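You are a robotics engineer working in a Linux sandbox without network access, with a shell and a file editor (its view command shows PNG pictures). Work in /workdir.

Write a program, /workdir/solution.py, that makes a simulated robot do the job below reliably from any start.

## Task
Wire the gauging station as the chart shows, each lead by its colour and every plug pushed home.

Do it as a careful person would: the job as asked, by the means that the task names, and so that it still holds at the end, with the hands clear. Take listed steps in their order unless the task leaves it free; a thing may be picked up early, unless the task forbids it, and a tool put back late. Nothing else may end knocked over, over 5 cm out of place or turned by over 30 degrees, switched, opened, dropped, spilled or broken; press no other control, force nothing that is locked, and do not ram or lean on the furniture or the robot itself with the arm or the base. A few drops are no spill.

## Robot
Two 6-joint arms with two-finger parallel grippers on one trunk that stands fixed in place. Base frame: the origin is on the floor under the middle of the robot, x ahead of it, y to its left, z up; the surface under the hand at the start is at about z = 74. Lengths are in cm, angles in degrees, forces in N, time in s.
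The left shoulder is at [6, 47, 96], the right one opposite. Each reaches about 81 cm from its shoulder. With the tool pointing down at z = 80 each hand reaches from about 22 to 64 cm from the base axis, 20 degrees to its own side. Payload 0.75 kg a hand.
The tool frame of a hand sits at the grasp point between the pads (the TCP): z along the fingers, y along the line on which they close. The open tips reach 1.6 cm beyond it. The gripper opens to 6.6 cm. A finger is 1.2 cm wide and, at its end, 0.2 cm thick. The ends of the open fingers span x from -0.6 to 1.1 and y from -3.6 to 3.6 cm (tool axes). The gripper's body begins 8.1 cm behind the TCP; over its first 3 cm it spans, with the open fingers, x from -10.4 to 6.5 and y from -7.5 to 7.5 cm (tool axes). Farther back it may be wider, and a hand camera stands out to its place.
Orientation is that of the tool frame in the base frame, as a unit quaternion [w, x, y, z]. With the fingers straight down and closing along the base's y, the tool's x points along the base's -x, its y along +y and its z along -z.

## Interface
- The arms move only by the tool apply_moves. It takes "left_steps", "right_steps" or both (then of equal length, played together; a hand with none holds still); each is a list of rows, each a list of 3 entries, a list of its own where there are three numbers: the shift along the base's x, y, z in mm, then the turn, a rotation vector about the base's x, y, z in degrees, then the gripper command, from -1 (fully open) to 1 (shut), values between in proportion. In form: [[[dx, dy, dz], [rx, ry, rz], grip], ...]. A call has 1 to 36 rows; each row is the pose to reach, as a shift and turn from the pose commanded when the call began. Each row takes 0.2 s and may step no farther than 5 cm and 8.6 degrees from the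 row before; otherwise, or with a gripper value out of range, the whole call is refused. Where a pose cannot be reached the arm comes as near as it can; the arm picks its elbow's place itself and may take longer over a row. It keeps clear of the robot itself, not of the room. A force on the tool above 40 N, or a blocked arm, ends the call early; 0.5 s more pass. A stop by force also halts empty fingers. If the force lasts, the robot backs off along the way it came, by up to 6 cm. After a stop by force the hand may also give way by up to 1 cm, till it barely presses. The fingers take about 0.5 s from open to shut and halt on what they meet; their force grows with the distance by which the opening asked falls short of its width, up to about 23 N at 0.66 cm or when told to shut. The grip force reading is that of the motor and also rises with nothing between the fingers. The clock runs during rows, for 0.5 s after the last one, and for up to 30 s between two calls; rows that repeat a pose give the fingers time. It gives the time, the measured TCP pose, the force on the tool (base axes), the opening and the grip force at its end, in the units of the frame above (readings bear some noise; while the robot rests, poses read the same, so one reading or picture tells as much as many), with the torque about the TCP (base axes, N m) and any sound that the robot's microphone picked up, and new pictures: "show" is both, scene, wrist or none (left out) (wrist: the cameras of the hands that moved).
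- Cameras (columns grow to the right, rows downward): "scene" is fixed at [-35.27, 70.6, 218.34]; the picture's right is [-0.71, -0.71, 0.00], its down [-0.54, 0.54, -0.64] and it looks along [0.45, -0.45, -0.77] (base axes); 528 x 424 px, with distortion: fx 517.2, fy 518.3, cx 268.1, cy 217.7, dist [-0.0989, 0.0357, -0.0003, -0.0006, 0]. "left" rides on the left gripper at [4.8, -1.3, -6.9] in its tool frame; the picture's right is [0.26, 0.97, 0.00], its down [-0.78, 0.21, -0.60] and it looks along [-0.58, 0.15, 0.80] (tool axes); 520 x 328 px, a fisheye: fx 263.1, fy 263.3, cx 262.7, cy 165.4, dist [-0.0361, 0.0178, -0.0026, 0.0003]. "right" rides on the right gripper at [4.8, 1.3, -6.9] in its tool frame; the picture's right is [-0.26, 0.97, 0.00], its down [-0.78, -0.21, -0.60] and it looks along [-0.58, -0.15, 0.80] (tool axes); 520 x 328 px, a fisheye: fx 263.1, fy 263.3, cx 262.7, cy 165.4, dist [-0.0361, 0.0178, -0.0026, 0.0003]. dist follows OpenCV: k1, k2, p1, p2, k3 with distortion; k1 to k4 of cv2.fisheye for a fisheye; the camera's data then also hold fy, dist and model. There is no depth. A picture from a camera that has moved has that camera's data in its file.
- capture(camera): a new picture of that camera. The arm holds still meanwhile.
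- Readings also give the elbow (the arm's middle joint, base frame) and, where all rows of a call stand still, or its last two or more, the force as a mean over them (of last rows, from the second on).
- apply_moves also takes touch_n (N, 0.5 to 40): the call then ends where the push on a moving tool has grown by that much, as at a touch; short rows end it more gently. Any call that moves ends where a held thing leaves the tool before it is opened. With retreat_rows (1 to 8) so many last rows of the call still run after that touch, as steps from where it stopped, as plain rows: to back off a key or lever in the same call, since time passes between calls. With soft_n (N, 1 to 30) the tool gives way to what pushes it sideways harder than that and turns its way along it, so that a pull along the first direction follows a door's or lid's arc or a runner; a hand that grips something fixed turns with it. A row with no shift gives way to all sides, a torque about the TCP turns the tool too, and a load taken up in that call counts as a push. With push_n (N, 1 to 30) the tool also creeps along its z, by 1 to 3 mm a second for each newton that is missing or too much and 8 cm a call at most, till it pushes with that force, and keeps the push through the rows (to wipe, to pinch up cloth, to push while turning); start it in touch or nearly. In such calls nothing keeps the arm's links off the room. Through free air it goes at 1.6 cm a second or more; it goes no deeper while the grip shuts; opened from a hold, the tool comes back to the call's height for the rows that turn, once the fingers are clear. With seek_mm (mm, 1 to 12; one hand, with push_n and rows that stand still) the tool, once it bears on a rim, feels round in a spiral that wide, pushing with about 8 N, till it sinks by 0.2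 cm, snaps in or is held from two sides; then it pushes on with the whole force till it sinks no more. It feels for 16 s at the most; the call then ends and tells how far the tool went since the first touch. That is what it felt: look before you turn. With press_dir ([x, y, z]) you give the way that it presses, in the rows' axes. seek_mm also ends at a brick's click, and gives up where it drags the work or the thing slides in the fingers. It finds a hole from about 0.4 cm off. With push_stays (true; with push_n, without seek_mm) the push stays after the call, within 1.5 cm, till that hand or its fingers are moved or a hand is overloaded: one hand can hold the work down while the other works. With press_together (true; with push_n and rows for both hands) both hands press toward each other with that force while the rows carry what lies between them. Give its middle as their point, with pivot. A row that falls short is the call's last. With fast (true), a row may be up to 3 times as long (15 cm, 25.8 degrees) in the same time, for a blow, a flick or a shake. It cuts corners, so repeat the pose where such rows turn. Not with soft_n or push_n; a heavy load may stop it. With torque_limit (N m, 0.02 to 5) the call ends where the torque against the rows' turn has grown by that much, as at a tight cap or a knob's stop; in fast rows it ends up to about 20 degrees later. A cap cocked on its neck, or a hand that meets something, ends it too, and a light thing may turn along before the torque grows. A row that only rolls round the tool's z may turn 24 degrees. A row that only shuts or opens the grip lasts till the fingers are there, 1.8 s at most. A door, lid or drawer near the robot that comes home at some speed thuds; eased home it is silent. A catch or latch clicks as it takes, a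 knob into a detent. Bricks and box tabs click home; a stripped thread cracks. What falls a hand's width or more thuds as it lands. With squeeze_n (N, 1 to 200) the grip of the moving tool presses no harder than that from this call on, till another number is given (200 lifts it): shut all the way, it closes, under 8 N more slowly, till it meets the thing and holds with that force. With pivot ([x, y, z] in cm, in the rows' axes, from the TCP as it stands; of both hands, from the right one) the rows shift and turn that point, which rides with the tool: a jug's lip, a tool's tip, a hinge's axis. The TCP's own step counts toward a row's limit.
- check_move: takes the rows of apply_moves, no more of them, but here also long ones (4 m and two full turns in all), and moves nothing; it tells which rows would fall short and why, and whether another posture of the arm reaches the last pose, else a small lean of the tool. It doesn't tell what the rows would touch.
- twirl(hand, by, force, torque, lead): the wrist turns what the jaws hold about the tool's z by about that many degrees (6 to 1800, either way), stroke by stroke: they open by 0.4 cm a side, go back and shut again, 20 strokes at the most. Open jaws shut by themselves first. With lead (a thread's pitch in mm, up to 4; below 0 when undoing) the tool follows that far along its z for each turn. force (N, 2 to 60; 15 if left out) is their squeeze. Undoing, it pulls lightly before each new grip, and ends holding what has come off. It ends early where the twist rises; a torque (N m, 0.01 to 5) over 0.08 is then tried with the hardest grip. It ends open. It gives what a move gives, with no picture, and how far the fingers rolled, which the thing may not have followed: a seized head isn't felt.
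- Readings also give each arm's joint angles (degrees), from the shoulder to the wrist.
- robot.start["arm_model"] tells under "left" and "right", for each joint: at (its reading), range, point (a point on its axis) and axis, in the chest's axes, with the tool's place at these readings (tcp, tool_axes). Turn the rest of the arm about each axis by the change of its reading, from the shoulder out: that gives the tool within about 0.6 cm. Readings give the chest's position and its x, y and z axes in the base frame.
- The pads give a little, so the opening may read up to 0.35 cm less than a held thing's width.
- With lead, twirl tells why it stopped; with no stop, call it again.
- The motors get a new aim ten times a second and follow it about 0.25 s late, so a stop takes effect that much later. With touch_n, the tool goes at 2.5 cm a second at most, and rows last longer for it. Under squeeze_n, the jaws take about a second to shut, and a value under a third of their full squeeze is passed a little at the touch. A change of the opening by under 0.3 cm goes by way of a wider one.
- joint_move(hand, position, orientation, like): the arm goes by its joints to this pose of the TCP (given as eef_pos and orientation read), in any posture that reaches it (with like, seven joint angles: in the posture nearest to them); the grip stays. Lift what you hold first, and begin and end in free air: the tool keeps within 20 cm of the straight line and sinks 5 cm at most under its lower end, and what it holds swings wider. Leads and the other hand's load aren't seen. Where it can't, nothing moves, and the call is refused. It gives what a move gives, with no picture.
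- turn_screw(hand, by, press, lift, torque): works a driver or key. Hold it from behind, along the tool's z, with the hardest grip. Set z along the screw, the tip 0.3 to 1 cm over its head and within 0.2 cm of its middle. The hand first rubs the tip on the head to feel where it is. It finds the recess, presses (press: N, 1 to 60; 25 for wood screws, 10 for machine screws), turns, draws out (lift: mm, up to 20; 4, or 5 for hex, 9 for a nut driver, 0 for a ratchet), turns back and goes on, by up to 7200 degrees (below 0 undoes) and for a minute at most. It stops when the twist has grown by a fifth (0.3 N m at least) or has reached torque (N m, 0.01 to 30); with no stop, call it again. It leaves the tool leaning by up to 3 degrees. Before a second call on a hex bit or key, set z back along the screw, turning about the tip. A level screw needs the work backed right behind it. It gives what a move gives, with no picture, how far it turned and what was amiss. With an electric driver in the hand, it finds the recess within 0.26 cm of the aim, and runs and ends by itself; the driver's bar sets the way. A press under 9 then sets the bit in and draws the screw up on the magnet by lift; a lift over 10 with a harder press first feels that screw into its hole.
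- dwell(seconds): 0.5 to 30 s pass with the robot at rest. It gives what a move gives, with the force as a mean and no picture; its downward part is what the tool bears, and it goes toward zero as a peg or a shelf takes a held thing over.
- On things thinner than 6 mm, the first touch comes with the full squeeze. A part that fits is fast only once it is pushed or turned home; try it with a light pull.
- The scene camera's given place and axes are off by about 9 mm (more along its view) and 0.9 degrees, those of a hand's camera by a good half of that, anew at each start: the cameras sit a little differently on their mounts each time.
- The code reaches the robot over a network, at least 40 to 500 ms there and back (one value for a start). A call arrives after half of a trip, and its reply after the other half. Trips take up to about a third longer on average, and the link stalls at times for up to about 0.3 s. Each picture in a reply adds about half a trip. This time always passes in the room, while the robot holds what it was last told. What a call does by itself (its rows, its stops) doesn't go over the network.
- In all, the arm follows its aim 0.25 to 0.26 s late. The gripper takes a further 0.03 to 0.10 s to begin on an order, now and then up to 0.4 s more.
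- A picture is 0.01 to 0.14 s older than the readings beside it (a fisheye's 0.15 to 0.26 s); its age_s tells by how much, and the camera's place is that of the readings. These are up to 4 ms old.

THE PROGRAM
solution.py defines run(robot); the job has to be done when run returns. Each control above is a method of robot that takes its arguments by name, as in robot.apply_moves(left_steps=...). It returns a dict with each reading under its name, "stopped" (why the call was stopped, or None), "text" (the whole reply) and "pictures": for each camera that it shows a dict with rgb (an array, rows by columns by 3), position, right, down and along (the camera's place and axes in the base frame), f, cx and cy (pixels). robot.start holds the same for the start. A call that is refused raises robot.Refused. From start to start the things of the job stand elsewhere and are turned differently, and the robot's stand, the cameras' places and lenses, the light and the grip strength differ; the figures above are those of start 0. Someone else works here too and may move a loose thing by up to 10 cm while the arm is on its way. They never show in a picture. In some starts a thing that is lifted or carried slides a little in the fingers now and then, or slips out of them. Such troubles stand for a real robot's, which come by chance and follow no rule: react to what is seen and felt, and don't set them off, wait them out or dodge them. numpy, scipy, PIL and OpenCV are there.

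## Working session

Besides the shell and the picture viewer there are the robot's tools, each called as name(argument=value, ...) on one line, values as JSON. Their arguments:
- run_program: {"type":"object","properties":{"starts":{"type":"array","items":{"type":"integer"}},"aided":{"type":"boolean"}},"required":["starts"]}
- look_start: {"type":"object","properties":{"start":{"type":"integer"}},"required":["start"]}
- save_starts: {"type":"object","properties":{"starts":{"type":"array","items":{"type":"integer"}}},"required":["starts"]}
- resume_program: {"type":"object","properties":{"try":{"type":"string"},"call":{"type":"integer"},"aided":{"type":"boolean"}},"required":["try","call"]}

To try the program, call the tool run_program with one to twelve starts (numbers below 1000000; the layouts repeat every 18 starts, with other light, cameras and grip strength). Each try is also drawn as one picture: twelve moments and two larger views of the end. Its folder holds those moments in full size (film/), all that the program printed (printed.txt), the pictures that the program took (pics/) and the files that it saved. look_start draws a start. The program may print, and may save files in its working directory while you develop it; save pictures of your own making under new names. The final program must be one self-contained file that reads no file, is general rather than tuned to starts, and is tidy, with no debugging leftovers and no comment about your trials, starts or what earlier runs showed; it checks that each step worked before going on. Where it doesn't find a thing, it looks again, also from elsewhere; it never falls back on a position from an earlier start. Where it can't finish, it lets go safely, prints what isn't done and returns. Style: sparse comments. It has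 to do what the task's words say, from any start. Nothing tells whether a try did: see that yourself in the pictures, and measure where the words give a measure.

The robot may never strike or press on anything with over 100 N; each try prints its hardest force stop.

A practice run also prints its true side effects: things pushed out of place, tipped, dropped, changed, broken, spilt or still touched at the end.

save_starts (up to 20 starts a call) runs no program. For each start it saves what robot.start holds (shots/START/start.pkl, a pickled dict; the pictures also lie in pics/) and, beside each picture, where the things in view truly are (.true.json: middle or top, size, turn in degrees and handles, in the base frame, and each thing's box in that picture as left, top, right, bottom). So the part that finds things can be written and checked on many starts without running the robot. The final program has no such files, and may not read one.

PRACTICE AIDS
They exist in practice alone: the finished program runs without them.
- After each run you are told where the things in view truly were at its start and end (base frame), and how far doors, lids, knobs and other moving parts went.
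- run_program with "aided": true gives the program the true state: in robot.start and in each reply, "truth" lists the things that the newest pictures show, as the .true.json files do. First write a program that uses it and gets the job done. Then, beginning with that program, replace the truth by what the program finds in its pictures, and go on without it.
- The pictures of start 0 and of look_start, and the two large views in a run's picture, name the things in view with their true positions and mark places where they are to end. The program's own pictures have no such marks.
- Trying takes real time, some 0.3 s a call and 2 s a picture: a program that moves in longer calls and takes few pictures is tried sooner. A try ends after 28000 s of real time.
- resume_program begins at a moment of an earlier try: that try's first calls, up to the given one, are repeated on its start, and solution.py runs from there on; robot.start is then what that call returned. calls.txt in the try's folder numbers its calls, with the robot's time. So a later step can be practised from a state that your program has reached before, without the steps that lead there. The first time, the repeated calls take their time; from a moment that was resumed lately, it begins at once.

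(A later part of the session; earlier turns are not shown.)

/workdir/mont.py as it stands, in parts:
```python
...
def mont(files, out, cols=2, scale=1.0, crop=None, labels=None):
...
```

View /workdir/v/c.png

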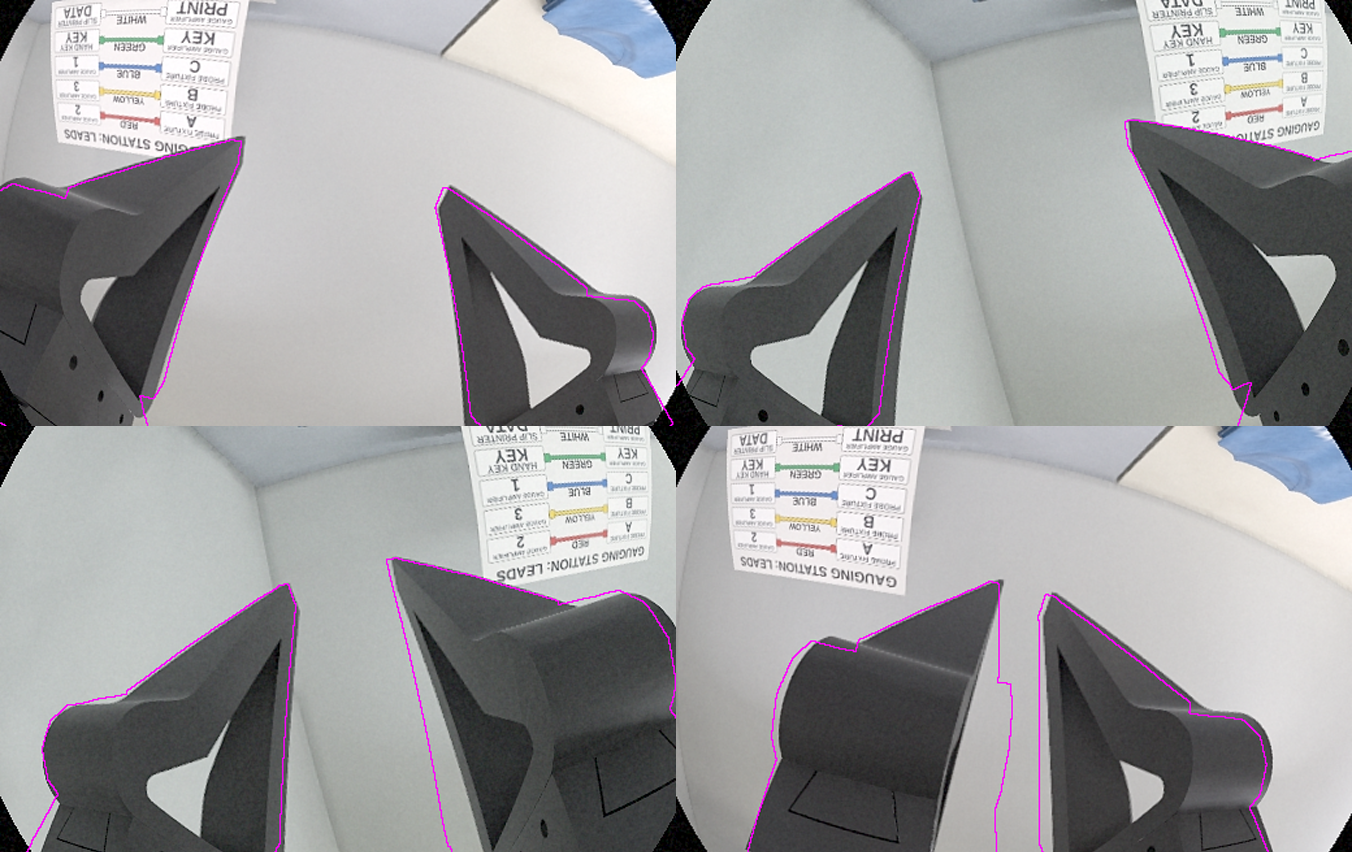

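```bash
cd /workdir; ls; ls dev src runs; wc -l src/*.py; cat src/a_geom.py src/b_view.py
```

```text
dev
mont.py
pics
runs
shots
solution.py
src
start0
v
dev:
a1.py
a10.py
a11.py
a12.py
a13.py
a14.py
a2.py
a3.py
a4.py
a5.py
a6.py
a7.py
a8.py
a9.py
base0.py
cal4.py
cam0.py
exp1.py
exp2.py
exp3.py
exp4.py
exp5.py
exp6.py
finger.npy
kin0.py
lib.py
obs.pkl
tiles.pkl

runs:
002_start7
003_start0
004_start0
005_start0
006_start0
007_start0
007_start14
007_start4
007_start8
008_start0
009_start4

src:
a_geom.py
b_view.py
c_plug.py
d_socket.py
   62 src/a_geom.py
  114 src/b_view.py
  130 src/c_plug.py
   67 src/d_socket.py
  373 total
"""Wires the gauging station: reads the chart, then plugs in both ends of each lead.

Lengths are in cm. A frame is a rotation matrix whose columns are its axes.
"""
import base64
import copy
import itertools
import zlib

import cv2
import numpy as np
from scipy.optimize import least_squares, linear_sum_assignment
from scipy.spatial.transform import Rotation

BENCH = 74.0
HANDS = ('left', 'right')
SIDE = {'left': 1.0, 'right': -1.0}
X, Y, Z = np.eye(3)


# Geometry

def unit(v):
    return v / np.maximum(np.linalg.norm(v, axis=-1, keepdims=True), 1e-9)


def turn(vector):
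    return cv2.Rodrigues(np.asarray(vector, float))[0]


def turn_of(frame):
    return Rotation.from_matrix(frame).as_rotvec()


def about_y(angle):
    c, s = np.cos(angle), np.sin(angle)
    return np.array([[c, 0, s], [0, 1, 0], [-s, 0, c]])


def about_z(angle):
    c, s = np.cos(angle), np.sin(angle)
    return np.array([[c, -s, 0], [s, c, 0], [0, 0, 1]])


def heading(vector):
    return float(np.degrees(np.arctan2(vector[1], vector[0])))


def tool_frame(yaw, pitch, roll=0.0):
    """Fingers down, leaning by pitch toward yaw and by roll about that way; camera behind."""
    return (about_z(np.radians(yaw)) @ turn(np.radians(roll) * X)
            @ about_y(-np.radians(pitch)) @ np.diag([-1.0, 1.0, -1.0]))


def grid(*axes):
    return np.array(list(itertools.product(*axes)), float)


def ramp(value, low, high):
    return np.clip((value - low) / (high - low), 0, 1)


# Pictures

class View:
    """A picture of a hand's fisheye camera, with the camera's pose."""

    def __init__(self, picture):
        self.rgb = picture['rgb'].astype(np.float32)
        self.pos = np.array(picture['position'], float)
        u, _, vt = np.linalg.svd(np.array([picture[k] for k in ('right', 'down', 'along')], float).T)
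        self.frame = u @ vt
        self.focal = np.array([picture['f'], picture['fy']])
        self.centre = np.array([picture['cx'], picture['cy']])
        self.lens = np.append(np.asarray(picture['dist'], float)[3::-1], 1.0)
        self.grey = self.rgb.mean(axis=2)
        self.smooth = cv2.GaussianBlur(self.rgb, (0, 0), 0.6)
        rows, cols = np.indices(self.grey.shape)
        self.free = (np.hypot(*((np.dstack([cols, rows]) - self.centre) / self.focal).T).T < 0.95).astype(np.float32)
        self.maps = {}

    def placed(self, pos, frame):
        view = copy.copy(self)
        view.pos, view.frame = pos, frame
        return view

    def project(self, points):
        q = (points - self.pos) @ self.frame
        radius = np.maximum(np.hypot(q[..., 0], q[..., 1]), 1e-9)
        angle = np.minimum(np.arctan2(radius, q[..., 2]), 1.8)
        scale = angle * np.polyval(self.lens, angle ** 2) / radius
        return q[..., :2] * scale[..., None] * self.focal + self.centre

    def rays(self, pixels):
        flat = (np.asarray(pixels, float) - self.centre) / self.focal
        radius = angle = np.linalg.norm(flat, axis=-1, keepdims=True)
        for _ in range(5):
            angle = radius / np.polyval(self.lens, angle ** 2)
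        return np.concatenate([unit(flat) * np.sin(angle), np.cos(angle)], -1) @ self.frame.T

    def sample(self, image, points):
        return pick(image, self.project(points))

    def colour(self, name):
        """How much each pixel looks like a lead's colour, or like 'black' rubber (0 to 1)."""
        if not self.maps:
            self.maps.update(colour_maps(self.smooth))
        return self.maps[name]


def pick(image, pixels):
    """Bilinear samples of an image; 0 outside it."""
    flat = np.asarray(pixels, np.float32).reshape(-1, 2)
    padded = np.pad(flat, ((0, -len(flat) % 256), (0, 0))).reshape(-1, 256, 2)
    values = cv2.remap(image, padded, None, cv2.INTER_LINEAR)
    return values.reshape(-1, *image.shape[2:])[:len(flat)].reshape(*pixels.shape[:-1], *image.shape[2:])


def colour_maps(rgb):
    top, low = rgb.max(axis=2), rgb.min(axis=2)
    plain = (top > np.percentile(top, 55)) & (low > 0.7 * top) & (top < 250)
    tint = np.median(rgb[plain], axis=0) if plain.any() else np.full(3, 150, np.float32)
    balanced = rgb * (tint.mean() / tint)
    r, g, b = (balanced / (balanced.max(axis=2, keepdims=True) + 12)).transpose(2, 0, 1)
    grey = balanced.mean(axis=2)
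    small = cv2.resize(np.minimum(grey, 255).astype(np.uint8), None, fx=0.25, fy=0.25, interpolation=cv2.INTER_AREA)
    lit = np.maximum(small, np.uint8(0.5 * tint.mean()))
    around = cv2.resize(cv2.medianBlur(lit, 21), grey.shape[::-1]).astype(np.float32)
    pale = 1 - ramp(np.maximum(np.maximum(r, g), b) - np.minimum(np.minimum(r, g), b), 0.18, 0.32)
    return {'red': ramp(r - g - np.abs(g - b), 0.12, 0.32),
            'yellow': ramp(np.minimum(g - b, 1.5 * (r - b) - 0.2), 0.18, 0.36),
            'blue': ramp(b - np.maximum(r, g), 0.2, 0.36),
            'green': ramp(g - np.maximum(r, b), 0.12, 0.3),
            'white': ramp(grey / around, 1.03, 1.15) * pale,
            'black': (1 - ramp(balanced.max(axis=2) / tint.mean(), 0.42, 0.66)).astype(np.float32),
            'pale': pale * ramp(grey / tint.mean(), 0.35, 0.55)}


def peaks(score, radius, least):
    """Rows and columns of a map's local maxima, best first."""
    wide = cv2.dilate(score, np.ones((2 * radius + 1,) * 2, np.uint8))
    found = []
    for spot in sorted(np.argwhere((score >= wide) & (score > least)), key=lambda s: -score[tuple(s)]):
        if all(np.abs(spot - other).max() > radius for other in found):
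            found.append(spot)
    return found


def edge_offsets(profile, offsets, weight):
    """Where each row of edge strengths peaks, to a fraction of a step, and how strongly."""
    best = np.clip(np.argmax(profile * weight, axis=1), 1, len(offsets) - 2)
    rows = np.arange(len(profile))
    a, b, c = (profile[rows, best + k] for k in (-1, 0, 1))
    shift = np.clip(0.5 * (a - c) / np.minimum(a - 2 * b + c, -1e-6), -1, 1)
    return offsets[best] + shift * (offsets[1] - offsets[0]), b


def pose_step(view, pos, frame, model, normals, gaps, weights, prior):
    """One robust Gauss-Newton step that moves a model's outline onto the edges found.

    prior is (pos, frame, spread): the expected pose and its spread, in that frame's axes.
    """
    pos0, frame0, spread = prior
    arms = model @ frame.T
    pixels = view.project(pos + arms)
    moves = [np.broadcast_to(a, arms.shape) for a in frame0.T] + [np.cross(a, arms) for a in frame0.T]
    jac = np.array([((view.project(pos + arms + 1e-3 * m) - pixels) * normals).sum(1) for m in moves]).T / 1e-3
    away = np.r_[pos - pos0, turn_of(frame @ frame0.T)].reshape(2, 3) @ frame0
    stiff = 1 / np.asarray(spread) ** 2
    step = np.zeros(6)
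    for width in (2.5, 1.2, 0.7):
        w = weights / (1 + ((gaps - jac @ step) / width) ** 2)
        step = np.linalg.solve(jac.T * w @ jac + np.diag(stiff), jac.T * w @ gaps - stiff * away.ravel())
    return pos + frame0 @ step[:3], turn(frame0 @ step[3:]) @ frame, gaps - jac @ step
```

```bash
cd /workdir; cat src/c_plug.py src/d_socket.py; cat dev/lib.py dev/kin0.py dev/base0.py
```

```text
# Plugs. A plug's frame sits in the middle of its body, with x along the pin.

COLOURS = ('red', 'yellow', 'blue', 'green', 'white')
BODY_HALF = np.array([1.3, 0.75, 0.75])
PIN_TIP = 2.5


def circle(x, radius, count=24):
    angles = np.arange(count) * 2 * np.pi / count
    return np.c_[np.full(count, x), radius * np.cos(angles), radius * np.sin(angles)]


def rounded_box(half, radius):
    ball = unit(grid(*[np.linspace(0, 1, 4)] * 3)[1:])
    return ((half - radius + radius * ball) * grid(*[(-1, 1)] * 3)[:, None]).reshape(-1, 3)


BODY = rounded_box(BODY_HALF, 0.25)
BOOT = np.r_[circle(-1.3, 0.5), circle(-2.5, 0.3)]
CORD = np.r_[circle(-2.5, 0.26), circle(-3.5, 0.36)]


class Plug:
    def __init__(self, colour, pos, frame, score=0.0):
        self.colour, self.pos, self.frame, self.score = colour, pos, frame, score

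    @property
    def axis(self):
        return self.frame[:, 0]


def outline(view, pos, frame, cloud):
    """The silhouette of a convex cloud: model points on it, their pixels and outward normals, the polygon."""
    pixels = view.project(pos + cloud @ frame.T)
    order = cv2.convexHull(pixels.astype(np.float32), returnPoints=False).ravel()
    order = np.append(order, order[0])
    sides = np.diff(pixels[order], axis=0)
    run = np.r_[0, np.cumsum(np.linalg.norm(sides, axis=1))]
    stops = np.linspace(0, run[-1], int(np.clip(run[-1] / 1.5, 16, 110)), endpoint=False)
    model = np.array([np.interp(stops, run, cloud[order, k]) for k in range(3)]).T
    along = unit(sides[np.searchsorted(run, stops, side='right') - 1])
    return model, view.project(pos + model @ frame.T), along[:, ::-1] * [1, -1], pixels[order]


def inside(polygon, pixels, margin=0.0):
    normals = unit(np.diff(polygon, axis=0))[:, ::-1] * [1, -1]
    return (pixels @ normals.T - (polygon[:-1] * normals).sum(1)).max(axis=1) < margin


def plug_outline(view, pos, frame):
    """The visible contour of body and boot, and which of its points belong to the boot."""
    body, boot, cord = (outline(view, pos, frame, cloud) for cloud in (BODY, BOOT, CORD))
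    from_behind = (view.pos - pos) @ frame[:, 0] < -BODY_HALF[0] - 1.0
    keep_body = ~inside(boot[3], body[1], 1.0)
    keep_boot = ~inside(cord[3], boot[1], 0.5) & (from_behind | ~inside(body[3], boot[1], 1.0))
    model, pixels, normals = (np.r_[body[k][keep_body], boot[k][keep_boot]] for k in range(3))
    return model, pixels, normals, np.arange(len(model)) >= keep_body.sum()


def fit_plug(view, colour, pos, frame, prior, reaches=(4, 3, 2, 1.5), ignore_mask=False):
    """Refines a plug's pose on the edges of its body and boot; the score is the share that fits."""
    own = view.colour('pale' if colour == 'white' else colour)
    for reach in reaches:
        model, pixels, normals, on_boot = plug_outline(view, pos, frame)
        offsets = np.linspace(-reach - 0.5, reach + 0.5, int(4 * reach) + 3)
        line = pixels[:, None] + normals[:, None] * offsets[:, None]
        inner, outer = line - 0.9 * normals[:, None], line + 0.9 * normals[:, None]
        strength = np.linalg.norm(pick(view.smooth, outer) - pick(view.smooth, inner), axis=2)
        deep, far = line - 1.8 * normals[:, None], line + 1.8 * normals[:, None]
        body = pick(own, deep) * (1 if colour == 'white' else 1 - 0.8 * pick(own, far))
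        boot = pick(view.colour('black'), deep) * (pick(view.grey, outer) > pick(view.grey, inner))
        belongs = np.where(on_boot[:, None], boot, body) + 0.02
        gaps, found = edge_offsets(strength, offsets, belongs * np.exp(-0.5 * (offsets / reach) ** 2))
        right_side = belongs[np.arange(len(gaps)), np.abs(offsets - gaps[:, None]).argmin(1)]
        seen = pick(np.ones_like(view.free) if ignore_mask else view.free, pixels) > 0.99
        weights = ramp(found, 6, 40) * ramp(right_side, 0.1, 0.5) * seen
        pos, frame, misses = pose_step(view, pos, frame, model, normals, gaps, 2 * weights, prior)
    fits = (np.abs(misses) < 1.0) * ramp(weights, 0.05, 0.3)
    plug = Plug(colour, pos, frame, float(fits.mean()))
    plug.seen = float(seen.mean())
    return plug


def plug_likeness(view, colour, pos, axis):
    """How well plugs at these places and with these axes explain the picture's colours."""
    across = unit(np.cross(axis, pos - view.pos))

    def mean(name, spots):
        points = pos[:, None] + spots[:, :1] * axis[:, None] + spots[:, 1:] * across[:, None]
        return view.sample(view.colour(name), points).mean(axis=1)

    boot = grid((-2.2, -1.9), (-0.12, 0.12))
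    return (mean(colour, grid((-0.9, -0.45, 0, 0.45, 0.9), (-0.45, 0, 0.45)))
            - 0.7 * mean(colour, grid((-0.8, 0, 0.8), (-1.35, 1.35)))
            - 0.3 * mean(colour, grid((2.3,), (-0.4, 0, 0.4)))
            + 0.6 * mean('black', boot) - 0.3 * mean(colour, boot)
            - 0.4 * mean('black', grid((-2.3, -2.0), (-0.95, 0.95)))
            + 0.25 * mean(colour, grid((-3.2, -2.9), (0,))))


def find_plugs(view, colour, on_bench, height_doubt=0.3):
    """The plugs of one colour that lie on the bench, best first."""
    step, level = 0.2, BENCH + BODY_HALF[2]
    xs, ys = (np.arange(c - 45, c + 45, step) for c in view.pos[:2])
    xs = xs[(xs > 12) & (xs < 70)]
    plane = np.stack(np.broadcast_arrays(xs[:, None], ys, level), -1)
    near = np.linalg.norm(plane - view.pos, axis=2) < 3.0 * (view.pos[2] - level)
    top = view.sample(view.colour(colour) * view.free, plane)
    disc = cv2.getStructuringElement(cv2.MORPH_ELLIPSE, (7, 7)).astype(np.float32)
    blobs = cv2.GaussianBlur(cv2.filter2D(top, -1, disc / disc.sum()), (0, 0), 1.5) * (near & on_bench(plane))
    trials = grid(np.radians(np.arange(0, 360, 12)), np.arange(-0.9, 1, 0.3), np.arange(-0.9, 1, 0.3))
    axes = np.c_[np.cos(trials[:, 0]), np.sin(trials[:, 0]), np.zeros(len(trials))]
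    plugs = []
    for spot in peaks(blobs.astype(np.float32), 6, 0.45)[:12]:
        places = plane[tuple(spot)] + np.c_[trials[:, 1:], np.zeros(len(trials))]
        likeness = plug_likeness(view, colour, places, axes)
        best = np.argmax(likeness)
        if likeness[best] < 0.8:
            continue
        pos, frame = places[best], about_z(trials[best, 0])
        reach = np.clip(90 / np.linalg.norm(pos - view.pos), 2, 7)
        prior = (pos, frame, (1, 1, height_doubt, 0.12, 0.06, 0.4))
        plug = fit_plug(view, colour, pos, frame, prior, (reach, 0.7 * reach, 2, 1.5, 1.5))
        plug.likeness = float(plug_likeness(view, colour, plug.pos[None], plug.axis[None])[0])
        if plug.score > 0.5 and plug.likeness > 0.8:
            plugs.append(plug)
    plugs.sort(key=lambda p: -p.score - p.likeness)
    return [p for k, p in enumerate(plugs) if all(np.linalg.norm(p.pos - q.pos) > 1.4 for q in plugs[:k])]


# Sockets. A socket's frame sits on the face of its box, with x into the hole.

DISC, RIM = 0.8, 1.0


def face_points(pos, frame, across, up):
    """Points of a face as an upright picture seen from the front."""
    return pos - np.asarray(across)[None, :, None] * frame[:, 1] + np.asarray(up)[::-1, None, None] * frame[:, 2]


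def ring_likeness(view, places, frame, scale=1.0):
    """How much brighter than its dark disc the rim is, in most directions."""
    spokes = circle(0, scale, 16) @ frame.T

    def at(radius):
        points = places[:, None] + radius * spokes
        return np.log(view.sample(view.grey, points) + 8), view.sample(view.free, points) > 0.99

    (rim, rim_seen), (disc, disc_seen) = at((DISC + RIM) / 2), at(0.75 * DISC)
    seen = rim_seen & disc_seen
    contrast = np.clip(rim - disc, -0.3, 0.45) * seen
    return contrast.sum(1) / np.maximum(seen.sum(1), 9) / 0.45


def fit_ring(view, pos, frame, spread, reaches=(3, 2, 1.5)):
    """Refines a socket's place on the edge between disc and rim; returns it and the share that fits."""
    model = circle(0, DISC, 48)
    prior = (pos, frame, np.r_[spread, 1e-4, 1e-4, 1e-4])
    for reach in reaches:
        pixels = view.project(pos + model @ frame.T)
        along = unit(np.roll(pixels, -1, 0) - np.roll(pixels, 1, 0))
        normals = along[:, ::-1] * [1, -1]
        normals *= np.sign((normals * (pixels - pixels.mean(0))).sum(1))[:, None]
        offsets = np.linspace(-reach - 0.5, reach + 0.5, int(4 * reach) + 3)
        line = pixels[:, None] + normals[:, None] * offsets[:, None]
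        inner, outer = (pick(view.smooth, line + s * normals[:, None]).mean(axis=2) for s in (-0.7, 0.7))
        gaps, found = edge_offsets(outer - inner, offsets, np.exp(-0.5 * (offsets / reach) ** 2) / (inner + 30))
        weights = ramp(found / (inner.min(axis=1) + 10), 0.05, 0.25) * (pick(view.free, pixels) > 0.99)
        pos, _, misses = pose_step(view, pos, frame, model, normals, gaps, 4 * weights, prior)
    return pos, float(((np.abs(misses) < 0.6) * ramp(weights, 0.1, 0.5)).mean())


def find_rings(view, ahead=55.0):
    """Socket-like rings on faces that look toward the robot from about that far ahead."""
    step = 0.12
    across, up = np.arange(-45, 45, step), np.arange(-7, 7, step)
    plane = face_points(np.array([ahead, view.pos[1], BENCH + 4]), np.eye(3), across, up)
    front = np.log(view.sample(view.grey, plane) + 8)
    free = cv2.erode(view.sample(view.free, plane), np.ones((13, 13), np.uint8)) > 0.99
    radii = np.hypot(*np.meshgrid(*[np.arange(-11, 12) * step] * 2))
    scales = (0.72, 0.82, 0.92, 1.03, 1.15, 1.3)
    scores = []
    for scale in scales:
        rim = np.exp(-0.5 * ((radii / scale - (DISC + RIM) / 2) / 0.06) ** 2)
        disc = radii / scale < DISC - 0.12
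        scores.append(cv2.filter2D(front, -1, (rim / rim.sum() - disc / disc.sum()).astype(np.float32)))
    rings = []
    for spot in map(tuple, peaks(np.max(scores, axis=0) * free, 8, 0.2)[:60]):
        scale = scales[np.argmax([s[spot] for s in scores])]
        pos = view.pos + (plane[spot] - view.pos) / scale
        if ring_likeness(view, pos[None], np.eye(3))[0] > 0.4:
            pos, score = fit_ring(view, pos, np.eye(3), (3, 3, 3), (2, 1.5, 1.5))
            if score > 0.7:
                rings.append((pos, score))
    return rings


import sys, glob, pickle, json, time
sys.path.insert(0,'/workdir'); sys.path.insert(0,'/workdir/dev')
from mont import mont
for f in sorted(glob.glob('/workdir/src/*.py')): exec(compile(open(f).read(), f, 'exec'))
from cam0 import plugs_truth
import kin0
np.set_printoptions(precision=2,suppress=True,linewidth=200)
def draw_plug(im, view, p, s=1, col=(255,0,255)):
    m,px,n,b=plug_outline(view,p.pos,p.frame)
    for q in px: im[int(np.clip((q[1]+.5)*s,0,im.shape[0]-1)),int(np.clip((q[0]+.5)*s,0,im.shape[1]-1))]=col
def big(view,s=1):
    return cv2.resize(view.rgb[...,::-1].astype(np.uint8),None,fx=s,fy=s,interpolation=cv2.INTER_CUBIC)
def all_truth(st):
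    T={}
    for c in ['scene','left','right']:
        for t in json.load(open(f'/workdir/shots/{st}/pics/000_{c}.true.json'))['things']: T[(t['name'],tuple(t['centre']))]=t
    return plugs_truth(list(T.values()))
def crop(im,c,s,w=40,h=30):
    x,y=int(c[0]*s),int(c[1]*s); P=cv2.copyMakeBorder(im,h*s,h*s,w*s,w*s,cv2.BORDER_CONSTANT)
    x=np.clip(x,0,im.shape[1]); y=np.clip(y,0,im.shape[0])
    return P[y:y+2*h*s,x:x+2*w*s].copy()
import numpy as np
from scipy.spatial.transform import Rotation as Rot
L1, L2, L3, BEND = 30.594, 30.0, 20.0, np.radians(11.31)
def Rz(a): c, s = np.cos(a), np.sin(a); return np.array([[c, -s, 0], [s, c, 0], [0, 0, 1.]])
def Ry(a): c, s = np.cos(a), np.sin(a); return np.array([[c, 0, s], [0, 1., 0], [-s, 0, c]])
SH = {'left': np.array([6., 47, 96]), 'right': np.array([6., -47, 96])}
def fk(h, q, full=False):
    A = Rz(q[0]); E = SH[h] + L1 * (A @ Ry(q[1] + BEND))[:, 2]
    F = A @ Ry(q[1] + q[2]); W = E + L2 * F[:, 2]
    G = F @ Rz(q[3]); R = G @ Ry(q[4]) @ Rz(q[5]); p = W + L3 * R[:, 2]
    if not full: return p, R
    ax = np.array([[0, 0, 1], A[:, 1], A[:, 1], F[:, 2], G[:, 1], R[:, 2]]); pt = np.array([SH[h], SH[h], E, W, W, W])
    return p, R, np.vstack([np.cross(ax, p - pt).T, ax.T])
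def ik(h, p, R):
    w = p - L3 * R[:, 2] - SH[h]; a = np.arctan2(w[1], w[0]); d = np.linalg.norm(w)
    cs = (L1 * L1 + d * d - L2 * L2) / (2 * L1 * d)
    if abs(cs) > 1: return None
    b = np.arctan2(np.hypot(w[0], w[1]), w[2]) - np.arccos(cs)
    c = np.arccos(np.clip((d * d - L1 * L1 - L2 * L2) / (2 * L1 * L2), -1, 1))
    M = (Rz(a) @ Ry(b + c)).T @ R
    return np.array([a, b - BEND, c + BEND, np.arctan2(M[1, 2], M[0, 2]), np.arccos(M[2, 2]), np.arctan2(M[2, 1], -M[2, 0])])
def joints(h, r):
    j = np.radians(r[h + '_joint angles']); s = -1 if h == 'left' else 1
    return np.array([s * j[0], j[1], j[3], s * j[4], j[5], s * j[6]])
def quat_mat(q): return Rot.from_quat([q[1], q[2], q[3], q[0]]).as_matrix()
import numpy as np, cv2, pickle, time
from scipy.spatial.transform import Rotation as Rot

DOWN = np.diag([-1.0, 1.0, -1.0])
def rot(axis, deg):
    return Rot.from_rotvec(np.radians(deg) * np.asarray(axis, float)).as_matrix()
def tool_axes(yaw, pitch, roll=0.0):
    return rot([0,0,1], yaw) @ rot([1,0,0], roll) @ rot([0,1,0], -pitch) @ DOWN
def quat_mat(q):
    return Rot.from_quat([q[1], q[2], q[3], q[0]]).as_matrix()
def rotvec(R):
    return np.degrees(Rot.from_matrix(R).as_rotvec())

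class Bot:
    def __init__(s, robot):
        s.r = robot; s.last = robot.start; s.grip = {'left': -1.0, 'right': -1.0}; s.log = []
    def pose(s, h):
        return np.array(s.last[h + '_eef_pos'], float), quat_mat(s.last[h + '_orientation'])
    def rows(s, h, dp, dr, n):
        return [[list(map(float, 10 * np.asarray(dp) * k / n)), list(map(float, np.asarray(dr) * k / n)), s.grip[h]] for k in range(1, n + 1)]
    def rel(s, h, dp, dr=(0,0,0), step=3.0, n=None, hold=0, **kw):
        n = n or int(max(1, np.ceil(np.linalg.norm(dp) / step), np.ceil(np.linalg.norm(dr) / 7)))
        rows = s.rows(h, dp, dr, n)
        rows += [rows[-1]] * hold
        s.last = s.r.apply_moves(**{h + '_steps': rows}, **kw)
        return s.last
    def goto(s, h, p, R, **kw):
        p0, R0 = s.pose(h)
        return s.rel(h, np.asarray(p) - p0, rotvec(R @ R0.T), **kw)
    def snap(s, h, tag=''):
        r = s.r.capture(camera=h)
        s.log.append((tag, h, r, {k: v for k, v in s.last.items() if k not in ('pictures','left','right','scene','arm_model')}))
        return r
    def save(s):
        pickle.dump(s.log, open('log.pkl', 'wb'))
```

View /workdir/start0/pics/000_scene.png

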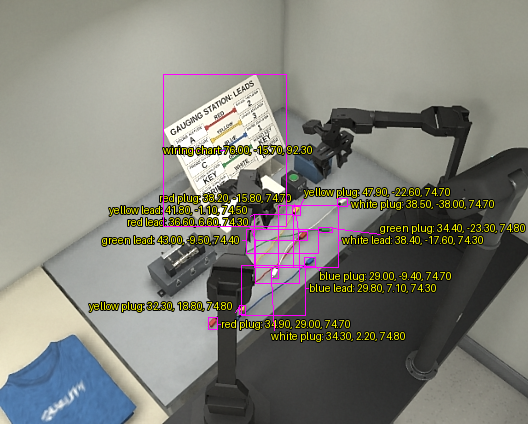

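```bash
cd /workdir; cat mont.py; cat dev/a14.py; cat dev/cal4.py; cat dev/cam0.py; cat solution.py | sed -n '30,200p'
```

```text
import sys, cv2, numpy as np
def mont(files, out, cols=2, scale=1.0, crop=None, labels=None):
    ims=[]
    for i,f in enumerate(files):
        im=cv2.imread(f) if isinstance(f,str) else f.copy()
        if crop: im=im[crop[1]:crop[3],crop[0]:crop[2]]
        if scale!=1: im=cv2.resize(im,None,fx=scale,fy=scale,interpolation=cv2.INTER_CUBIC if scale>1 else cv2.INTER_AREA)
        if labels: cv2.putText(im,str(labels[i]),(3,14),cv2.FONT_HERSHEY_SIMPLEX,0.5,(255,0,255),1)
        ims.append(im)
    h=max(i.shape[0] for i in ims); w=max(i.shape[1] for i in ims)
    rows=(len(ims)+cols-1)//cols
    M=np.zeros((rows*h,cols*w,3),np.uint8)
    for k,im in enumerate(ims):
        M[(k//cols)*h:(k//cols)*h+im.shape[0],(k%cols)*w:(k%cols)*w+im.shape[1]]=im
    cv2.imwrite(out,M)
from cal4 import *
from scipy.optimize import minimize
log=pickle.load(open('runs/009_start4/log.pkl','rb'))
items=[]
for tag,h,cap,rd in log[:8]:
    _,v=true_view(h,cap,rd); m=(cv2.GaussianBlur(v.grey,(0,0),0.7)<85).astype(np.uint8)
    m=cv2.morphologyEx(m,cv2.MORPH_OPEN,np.ones((3,3),np.uint8))
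    n,lab,stt,_=cv2.connectedComponentsWithStats(m); m=np.isin(lab,[k for k in range(1,n) if stt[k,4]>3000]).astype(np.uint8)
    cs,_=cv2.findContours(m,cv2.RETR_EXTERNAL,cv2.CHAIN_APPROX_NONE); m=np.zeros_like(m); cv2.drawContours(m,cs,-1,1,-1)
    items.append((v,rd[h+'_width'],m))
def pieces(x):
    blade=x[:15].reshape(5,3); xc,zc,r,tc=x[15:19]; base=x[19:31].reshape(4,3)
    kn=np.c_[xc+r*np.cos(np.arange(12)*np.pi/6),zc+r*np.sin(np.arange(12)*np.pi/6),np.full(12,tc)]
    return [blade,kn,base]
def cloud(pc,w,s): return np.r_[np.c_[pc[:,0],np.full(len(pc),s*w/2),pc[:,1]],np.c_[pc[:,0],s*(w/2+pc[:,2]),pc[:,1]]]
def poly(v,C):
    q=(C-v.pos)@v.frame; o=cv2.convexHull((q[:,:2]/np.maximum(q[:,2:],0.05)).astype(np.float32),returnPoints=False).ravel()
    A=C[o]; B=np.roll(A,-1,0); t=np.linspace(0,1,12,endpoint=False)[None,:,None]
    return v.project((A[:,None]*(1-t)+B[:,None]*t).reshape(-1,3))
def render(v,w,x):
    m=np.zeros(v.grey.shape,np.uint8)
    for pc in pieces(x):
        for s in (-1,1):
            t=np.zeros_like(m); cv2.fillPoly(t,[np.round(poly(v,cloud(pc,w,s))*16).astype(np.int32)],255,cv2.LINE_AA,4); m=np.maximum(m,t)
    return m/255.
x0=np.array([-0.3,1.6,0.2, 0.5,1.6,0.2, 2.5,-3.6,2.2, -2.5,-5.2,2.2, 0,-6,2.2, 2.4,-4.9,0.9,2.2, 2.3,-5.5,2.3, 2.3,-7.5,2.3, -2.3,-7.5,2.3, -2.3,-5.5,2.3])
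def res(x):
    return np.concatenate([(cv2.GaussianBlur(((render(v,w,x)-m)*v.free).astype(np.float32),(0,0),1.5))[::2,::2].ravel() for v,w,m in items]+[(x-x0)/0.7])
x=x0.copy()
for it in range(14):
    f=res(x); d=0.04 if it<8 else 0.02; J=np.array([(res(x+d*e)-res(x-d*e))/(2*d) for e in np.eye(len(x))],np.float32).T
    x-=np.linalg.solve(J.T@J+np.eye(len(x))*20,J.T@f)*1.0
    if it%3==1: print(it,(f**2).sum())
print(pieces(x)[0],x[15:19],pieces(x)[2]); np.save('dev/finger.npy',x)
ims=[]
for v,w,m in [items[i] for i in (0,1,5,6)]:
    im=(255*(big(v)/255.)**0.6).astype(np.uint8); r=(render(v,w,x)>0.5).astype(np.uint8); im[cv2.morphologyEx(r,cv2.MORPH_GRADIENT,np.ones((2,2),np.uint8))>0]=(255,0,255); ims.append(im)
mont(ims,'v/c.png',2,1.3)
from lib import *
TH={'left':([0.56,-0.2,-0.62],[-0.43,-0.25,0.12],[-0.4,-0.52,0.84,-0.23,-2.2,2.85]),'right':([-0.06,-0.08,-0.3],[-0.11,-0.18,-0.04],[-0.52,0.47,-0.31,1.53,-0.2,-1.03])}
def true_tool(h,rd): return kin0.fk(h,kin0.joints(h,rd)+np.radians(TH[h][2]))
def true_view(h,cap,rd):
    v=View(cap['pictures'][h]); p=np.array(rd[h+'_eef_pos']); R=kin0.quat_mat(rd[h+'_orientation'])
    cp=R.T@(v.pos-p)+TH[h][0]; cR=turn(np.radians(TH[h][1]))@R.T@v.frame
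    P,Q=true_tool(h,rd); return v.placed(P+Q@cp,Q@cR), v.placed(cp,cR)
import numpy as np, cv2
from scipy.spatial.transform import Rotation as Rot
class Cam:
    def __init__(s, pic):
        s.rgb = pic.get('rgb')
        s.p = np.array(pic['position'], float)
        R = np.array([pic['right'], pic['down'], pic['along']], float).T
        u, _, vt = np.linalg.svd(R); s.R = u @ vt
        s.fx, s.fy, s.cx, s.cy = pic['f'], pic.get('fy', pic['f']), pic['cx'], pic['cy']
        s.k = np.array(pic.get('dist', [0]*5), float); s.fish = pic.get('model') == 'fisheye'
    def moved(s, x):
        import copy
        c = copy.copy(s); c.p = s.p + x[:3]; c.R = Rot.from_rotvec(x[3:6]).as_matrix() @ s.R
        return c
    def project(s, P):
        q = (np.asarray(P, float) - s.p) @ s.R
        if s.fish:
            r = np.maximum(np.hypot(q[..., 0], q[..., 1]), 1e-9)
            t = np.arctan2(r, q[..., 2]); t2 = t * t; k = s.k
            d = t * (1 + t2 * (k[0] + t2 * (k[1] + t2 * (k[2] + t2 * k[3])))) / r
            x, y = q[..., 0] * d, q[..., 1] * d
        else:
            a, b = q[..., 0] / q[..., 2], q[..., 1] / q[..., 2]; r2 = a*a + b*b; k = s.k
            d = 1 + r2 * (k[0] + r2 * (k[1] + r2 * k[4]))
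            x = a*d + 2*k[2]*a*b + k[3]*(r2 + 2*a*a); y = b*d + k[2]*(r2 + 2*b*b) + 2*k[3]*a*b
        return np.stack([x * s.fx + s.cx, y * s.fy + s.cy], -1)
    def rays(s, uv):
        uv = np.asarray(uv, float)
        x, y = (uv[..., 0] - s.cx) / s.fx, (uv[..., 1] - s.cy) / s.fy
        d = np.maximum(np.hypot(x, y), 1e-9); t = d.copy(); k = s.k
        for _ in range(8):
            t2 = t * t
            t = d / (1 + t2 * (k[0] + t2 * (k[1] + t2 * (k[2] + t2 * k[3])))) if s.fish else d / (1 + t2 * (k[0] + t2 * (k[1] + t2 * k[4])))
        if not s.fish: t = np.arctan(t)
        return np.stack([x / d * np.sin(t), y / d * np.sin(t), np.cos(t)], -1) @ s.R.T
    def on_plane(s, uv, z):
        r = s.rays(uv)
        return s.p + r * ((z - s.p[2]) / r[..., 2])[..., None]
def plugs_truth(things):
    out = []
    for t in things:
        if t['name'].endswith('plug'):
            c = np.array(t['centre']); col = t['name'].split()[0]
            L = [l for l in things if l['name'] == col + ' lead']
            d = None
            if L:
                ends = np.array(L[0]['corners']); e = ends[np.argmin(np.linalg.norm(ends - c, axis=1))]
                if abs(np.linalg.norm(c - e) - 2.3) < 0.25: d = (c - e) / np.linalg.norm(c - e)
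            out.append((col, c, d, t))
    return out
    def snap(s, h, tag=''):
        r = s.r.capture(camera=h)
        s.log.append((tag, h, r, {k: v for k, v in s.last.items() if k not in ('pictures','left','right','scene','arm_model')}))
        return r
    def save(s):
        pickle.dump(s.log, open('log.pkl', 'wb'))
def run(robot):
    b = Bot(robot)
    def go(h, p, R):
        b.goto(h, p, R, hold=1); b.goto(h, p, R, hold=2)
    go('left', [36, 30, 104], tool_axes(0, 0))
    go('right', [34, -30, 104], tool_axes(0, 0))
    go('right', [36, -42, 112], tool_axes(0, 55))
    go('left', [36, 35, 112], tool_axes(0, 55))
    for g in (-1, -0.4, 0.1, 0.55, 1):
        for h in ('left', 'right'):
            b.grip[h] = g; b.rel(h, [0, 0, 0], n=6); b.snap(h, 'open')
    b.grip['right'] = -1; b.grip['left'] = 0.1
    go('right', [32, -8, 108], tool_axes(45, 52))
    for yaw in (0, -30, -60, -90, -120, -150, -180, -150, -60, 30, 60, 90):
        go('left', [48, 18, 103], tool_axes(yaw, 0)); b.snap('right', 'carve')
    b.save()
```

```bash
cd /workdir; ls runs/006_start0/pics | head -60; ls runs/007_start14/pics | head -5; python3 - <<'E'
import pickle,numpy as np
for st in (14,):
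    log=pickle.load(open(f'runs/007_start{st}/log.pkl','rb'))
    for i,(tag,h,cap,rd) in enumerate(log): print(i,tag,h,np.round(rd[h+'_eef_pos'],0),end=' | ')
print(log[0][2].keys(), log[0][2]['pictures'][log[0][1]].keys(), log[0][3].keys())
E
```

```text
023_right.json
023_right.png
025_right.json
025_right.png
027_right.json
027_right.png
030_right.json
030_right.png
032_right.json
032_right.png
034_right.json
034_right.png
036_right.json
036_right.png
038_right.json
038_right.png
041_right.json
041_right.png
043_right.json
043_right.png
045_right.json
045_right.png
048_right.json
048_right.png
050_right.json
050_right.png
052_right.json
052_right.png
054_right.json
054_right.png
056_right.json
056_right.png
000_left.json
000_left.png
000_right.json
000_right.png
000_scene.json
0 start left [ 27.   9. 107.] | 1 start right [ 32. -15. 107.] | 2 view left [ 33.  25. 100.] | 3 view left [ 33.  10. 100.] | 4 view left [36. 22. 90.] | 5 view left [36. 11. 89.] | 6 view left [36.  0. 89.] | 7 view left [40. 11. 91.] | 8 view left [40. 25. 87.] | 9 view left [42. 12. 88.] | 10 view left [44.  5. 88.] | 11 view left [42. -7. 88.] | 12 view left [32. 11. 85.] | 13 view left [30. 16. 86.] | 14 view left [42. 21. 87.] | 15 view left [42.  6. 87.] | 16 view left [42. -1. 87.] | 17 view left [30.  1. 89.] | 18 small left [42. 14. 86.] | 19 small left [40. 13. 87.] | 20 small left [39. 12. 89.] | 21 small left [42. 13. 87.] | 22 small left [41. 14. 86.] | 23 small left [46. 16. 86.] | 24 view right [ 33. -32. 100.] | 25 view right [ 33. -18. 100.] | 26 view right [ 36. -29.  90.] | 27 view right [ 36. -17.  89.] | 28 view right [36. -7. 89.] | 29 view right [ 40. -17.  92.] | 30 view right [ 40. -32.  88.] | 31 view right [ 42. -20.  88.] | 32 view right [ 44. -12.  88.] | 33 view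 right [42.  1. 88.] | 34 view right [ 32. -17.  86.] | 35 view right [ 30. -22.  86.] | 36 view right [ 42. -27.  87.] | 37 view right [ 42. -12.  87.] | 38 view right [42. -5. 87.] | 39 view right [30. -7. 89.] | 40 small right [ 42. -19.  87.] | 41 small right [ 42. -19.  87.] | 42 small right [ 39. -22.  87.] | 43 small right [ 42. -19.  87.] | 44 small right [ 41. -21.  86.] | 45 small right [ 43. -16.  87.] | dict_keys(['pictures', 'truth']) dict_keys(['position', 'right', 'down', 'along', 'f', 'cx', 'cy', 'fy', 'dist', 'model', 'age_s', 'rgb']) dict_keys(['stopped', 'text', 't', 'left_eef_pos', 'left_orientation', 'left_wrist_force', 'left_torque', 'left_width', 'left_gripper_force', 'left_joint angles', 'left_elbow', 'right_eef_pos', 'right_orientation', 'right_wrist_force', 'right_torque', 'right_width', 'right_gripper_force', 'right_joint angles', 'right_elbow', 'chest position', 'chest axes', 'truth'])
```

```bash
cd /workdir; python3 - <<'E'
import sys; sys.path.insert(0,'dev')
from lib import *
ims=[]
for st in range(18):
    im=cv2.imread(glob.glob(f'shots/{st}/pics/000_scene.png')[0])[90:370,90:420]
    ims.append(im)
mont(ims,'v/a.png',6,1.0,labels=list(range(18)))
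E
```

```text
(no output)
```

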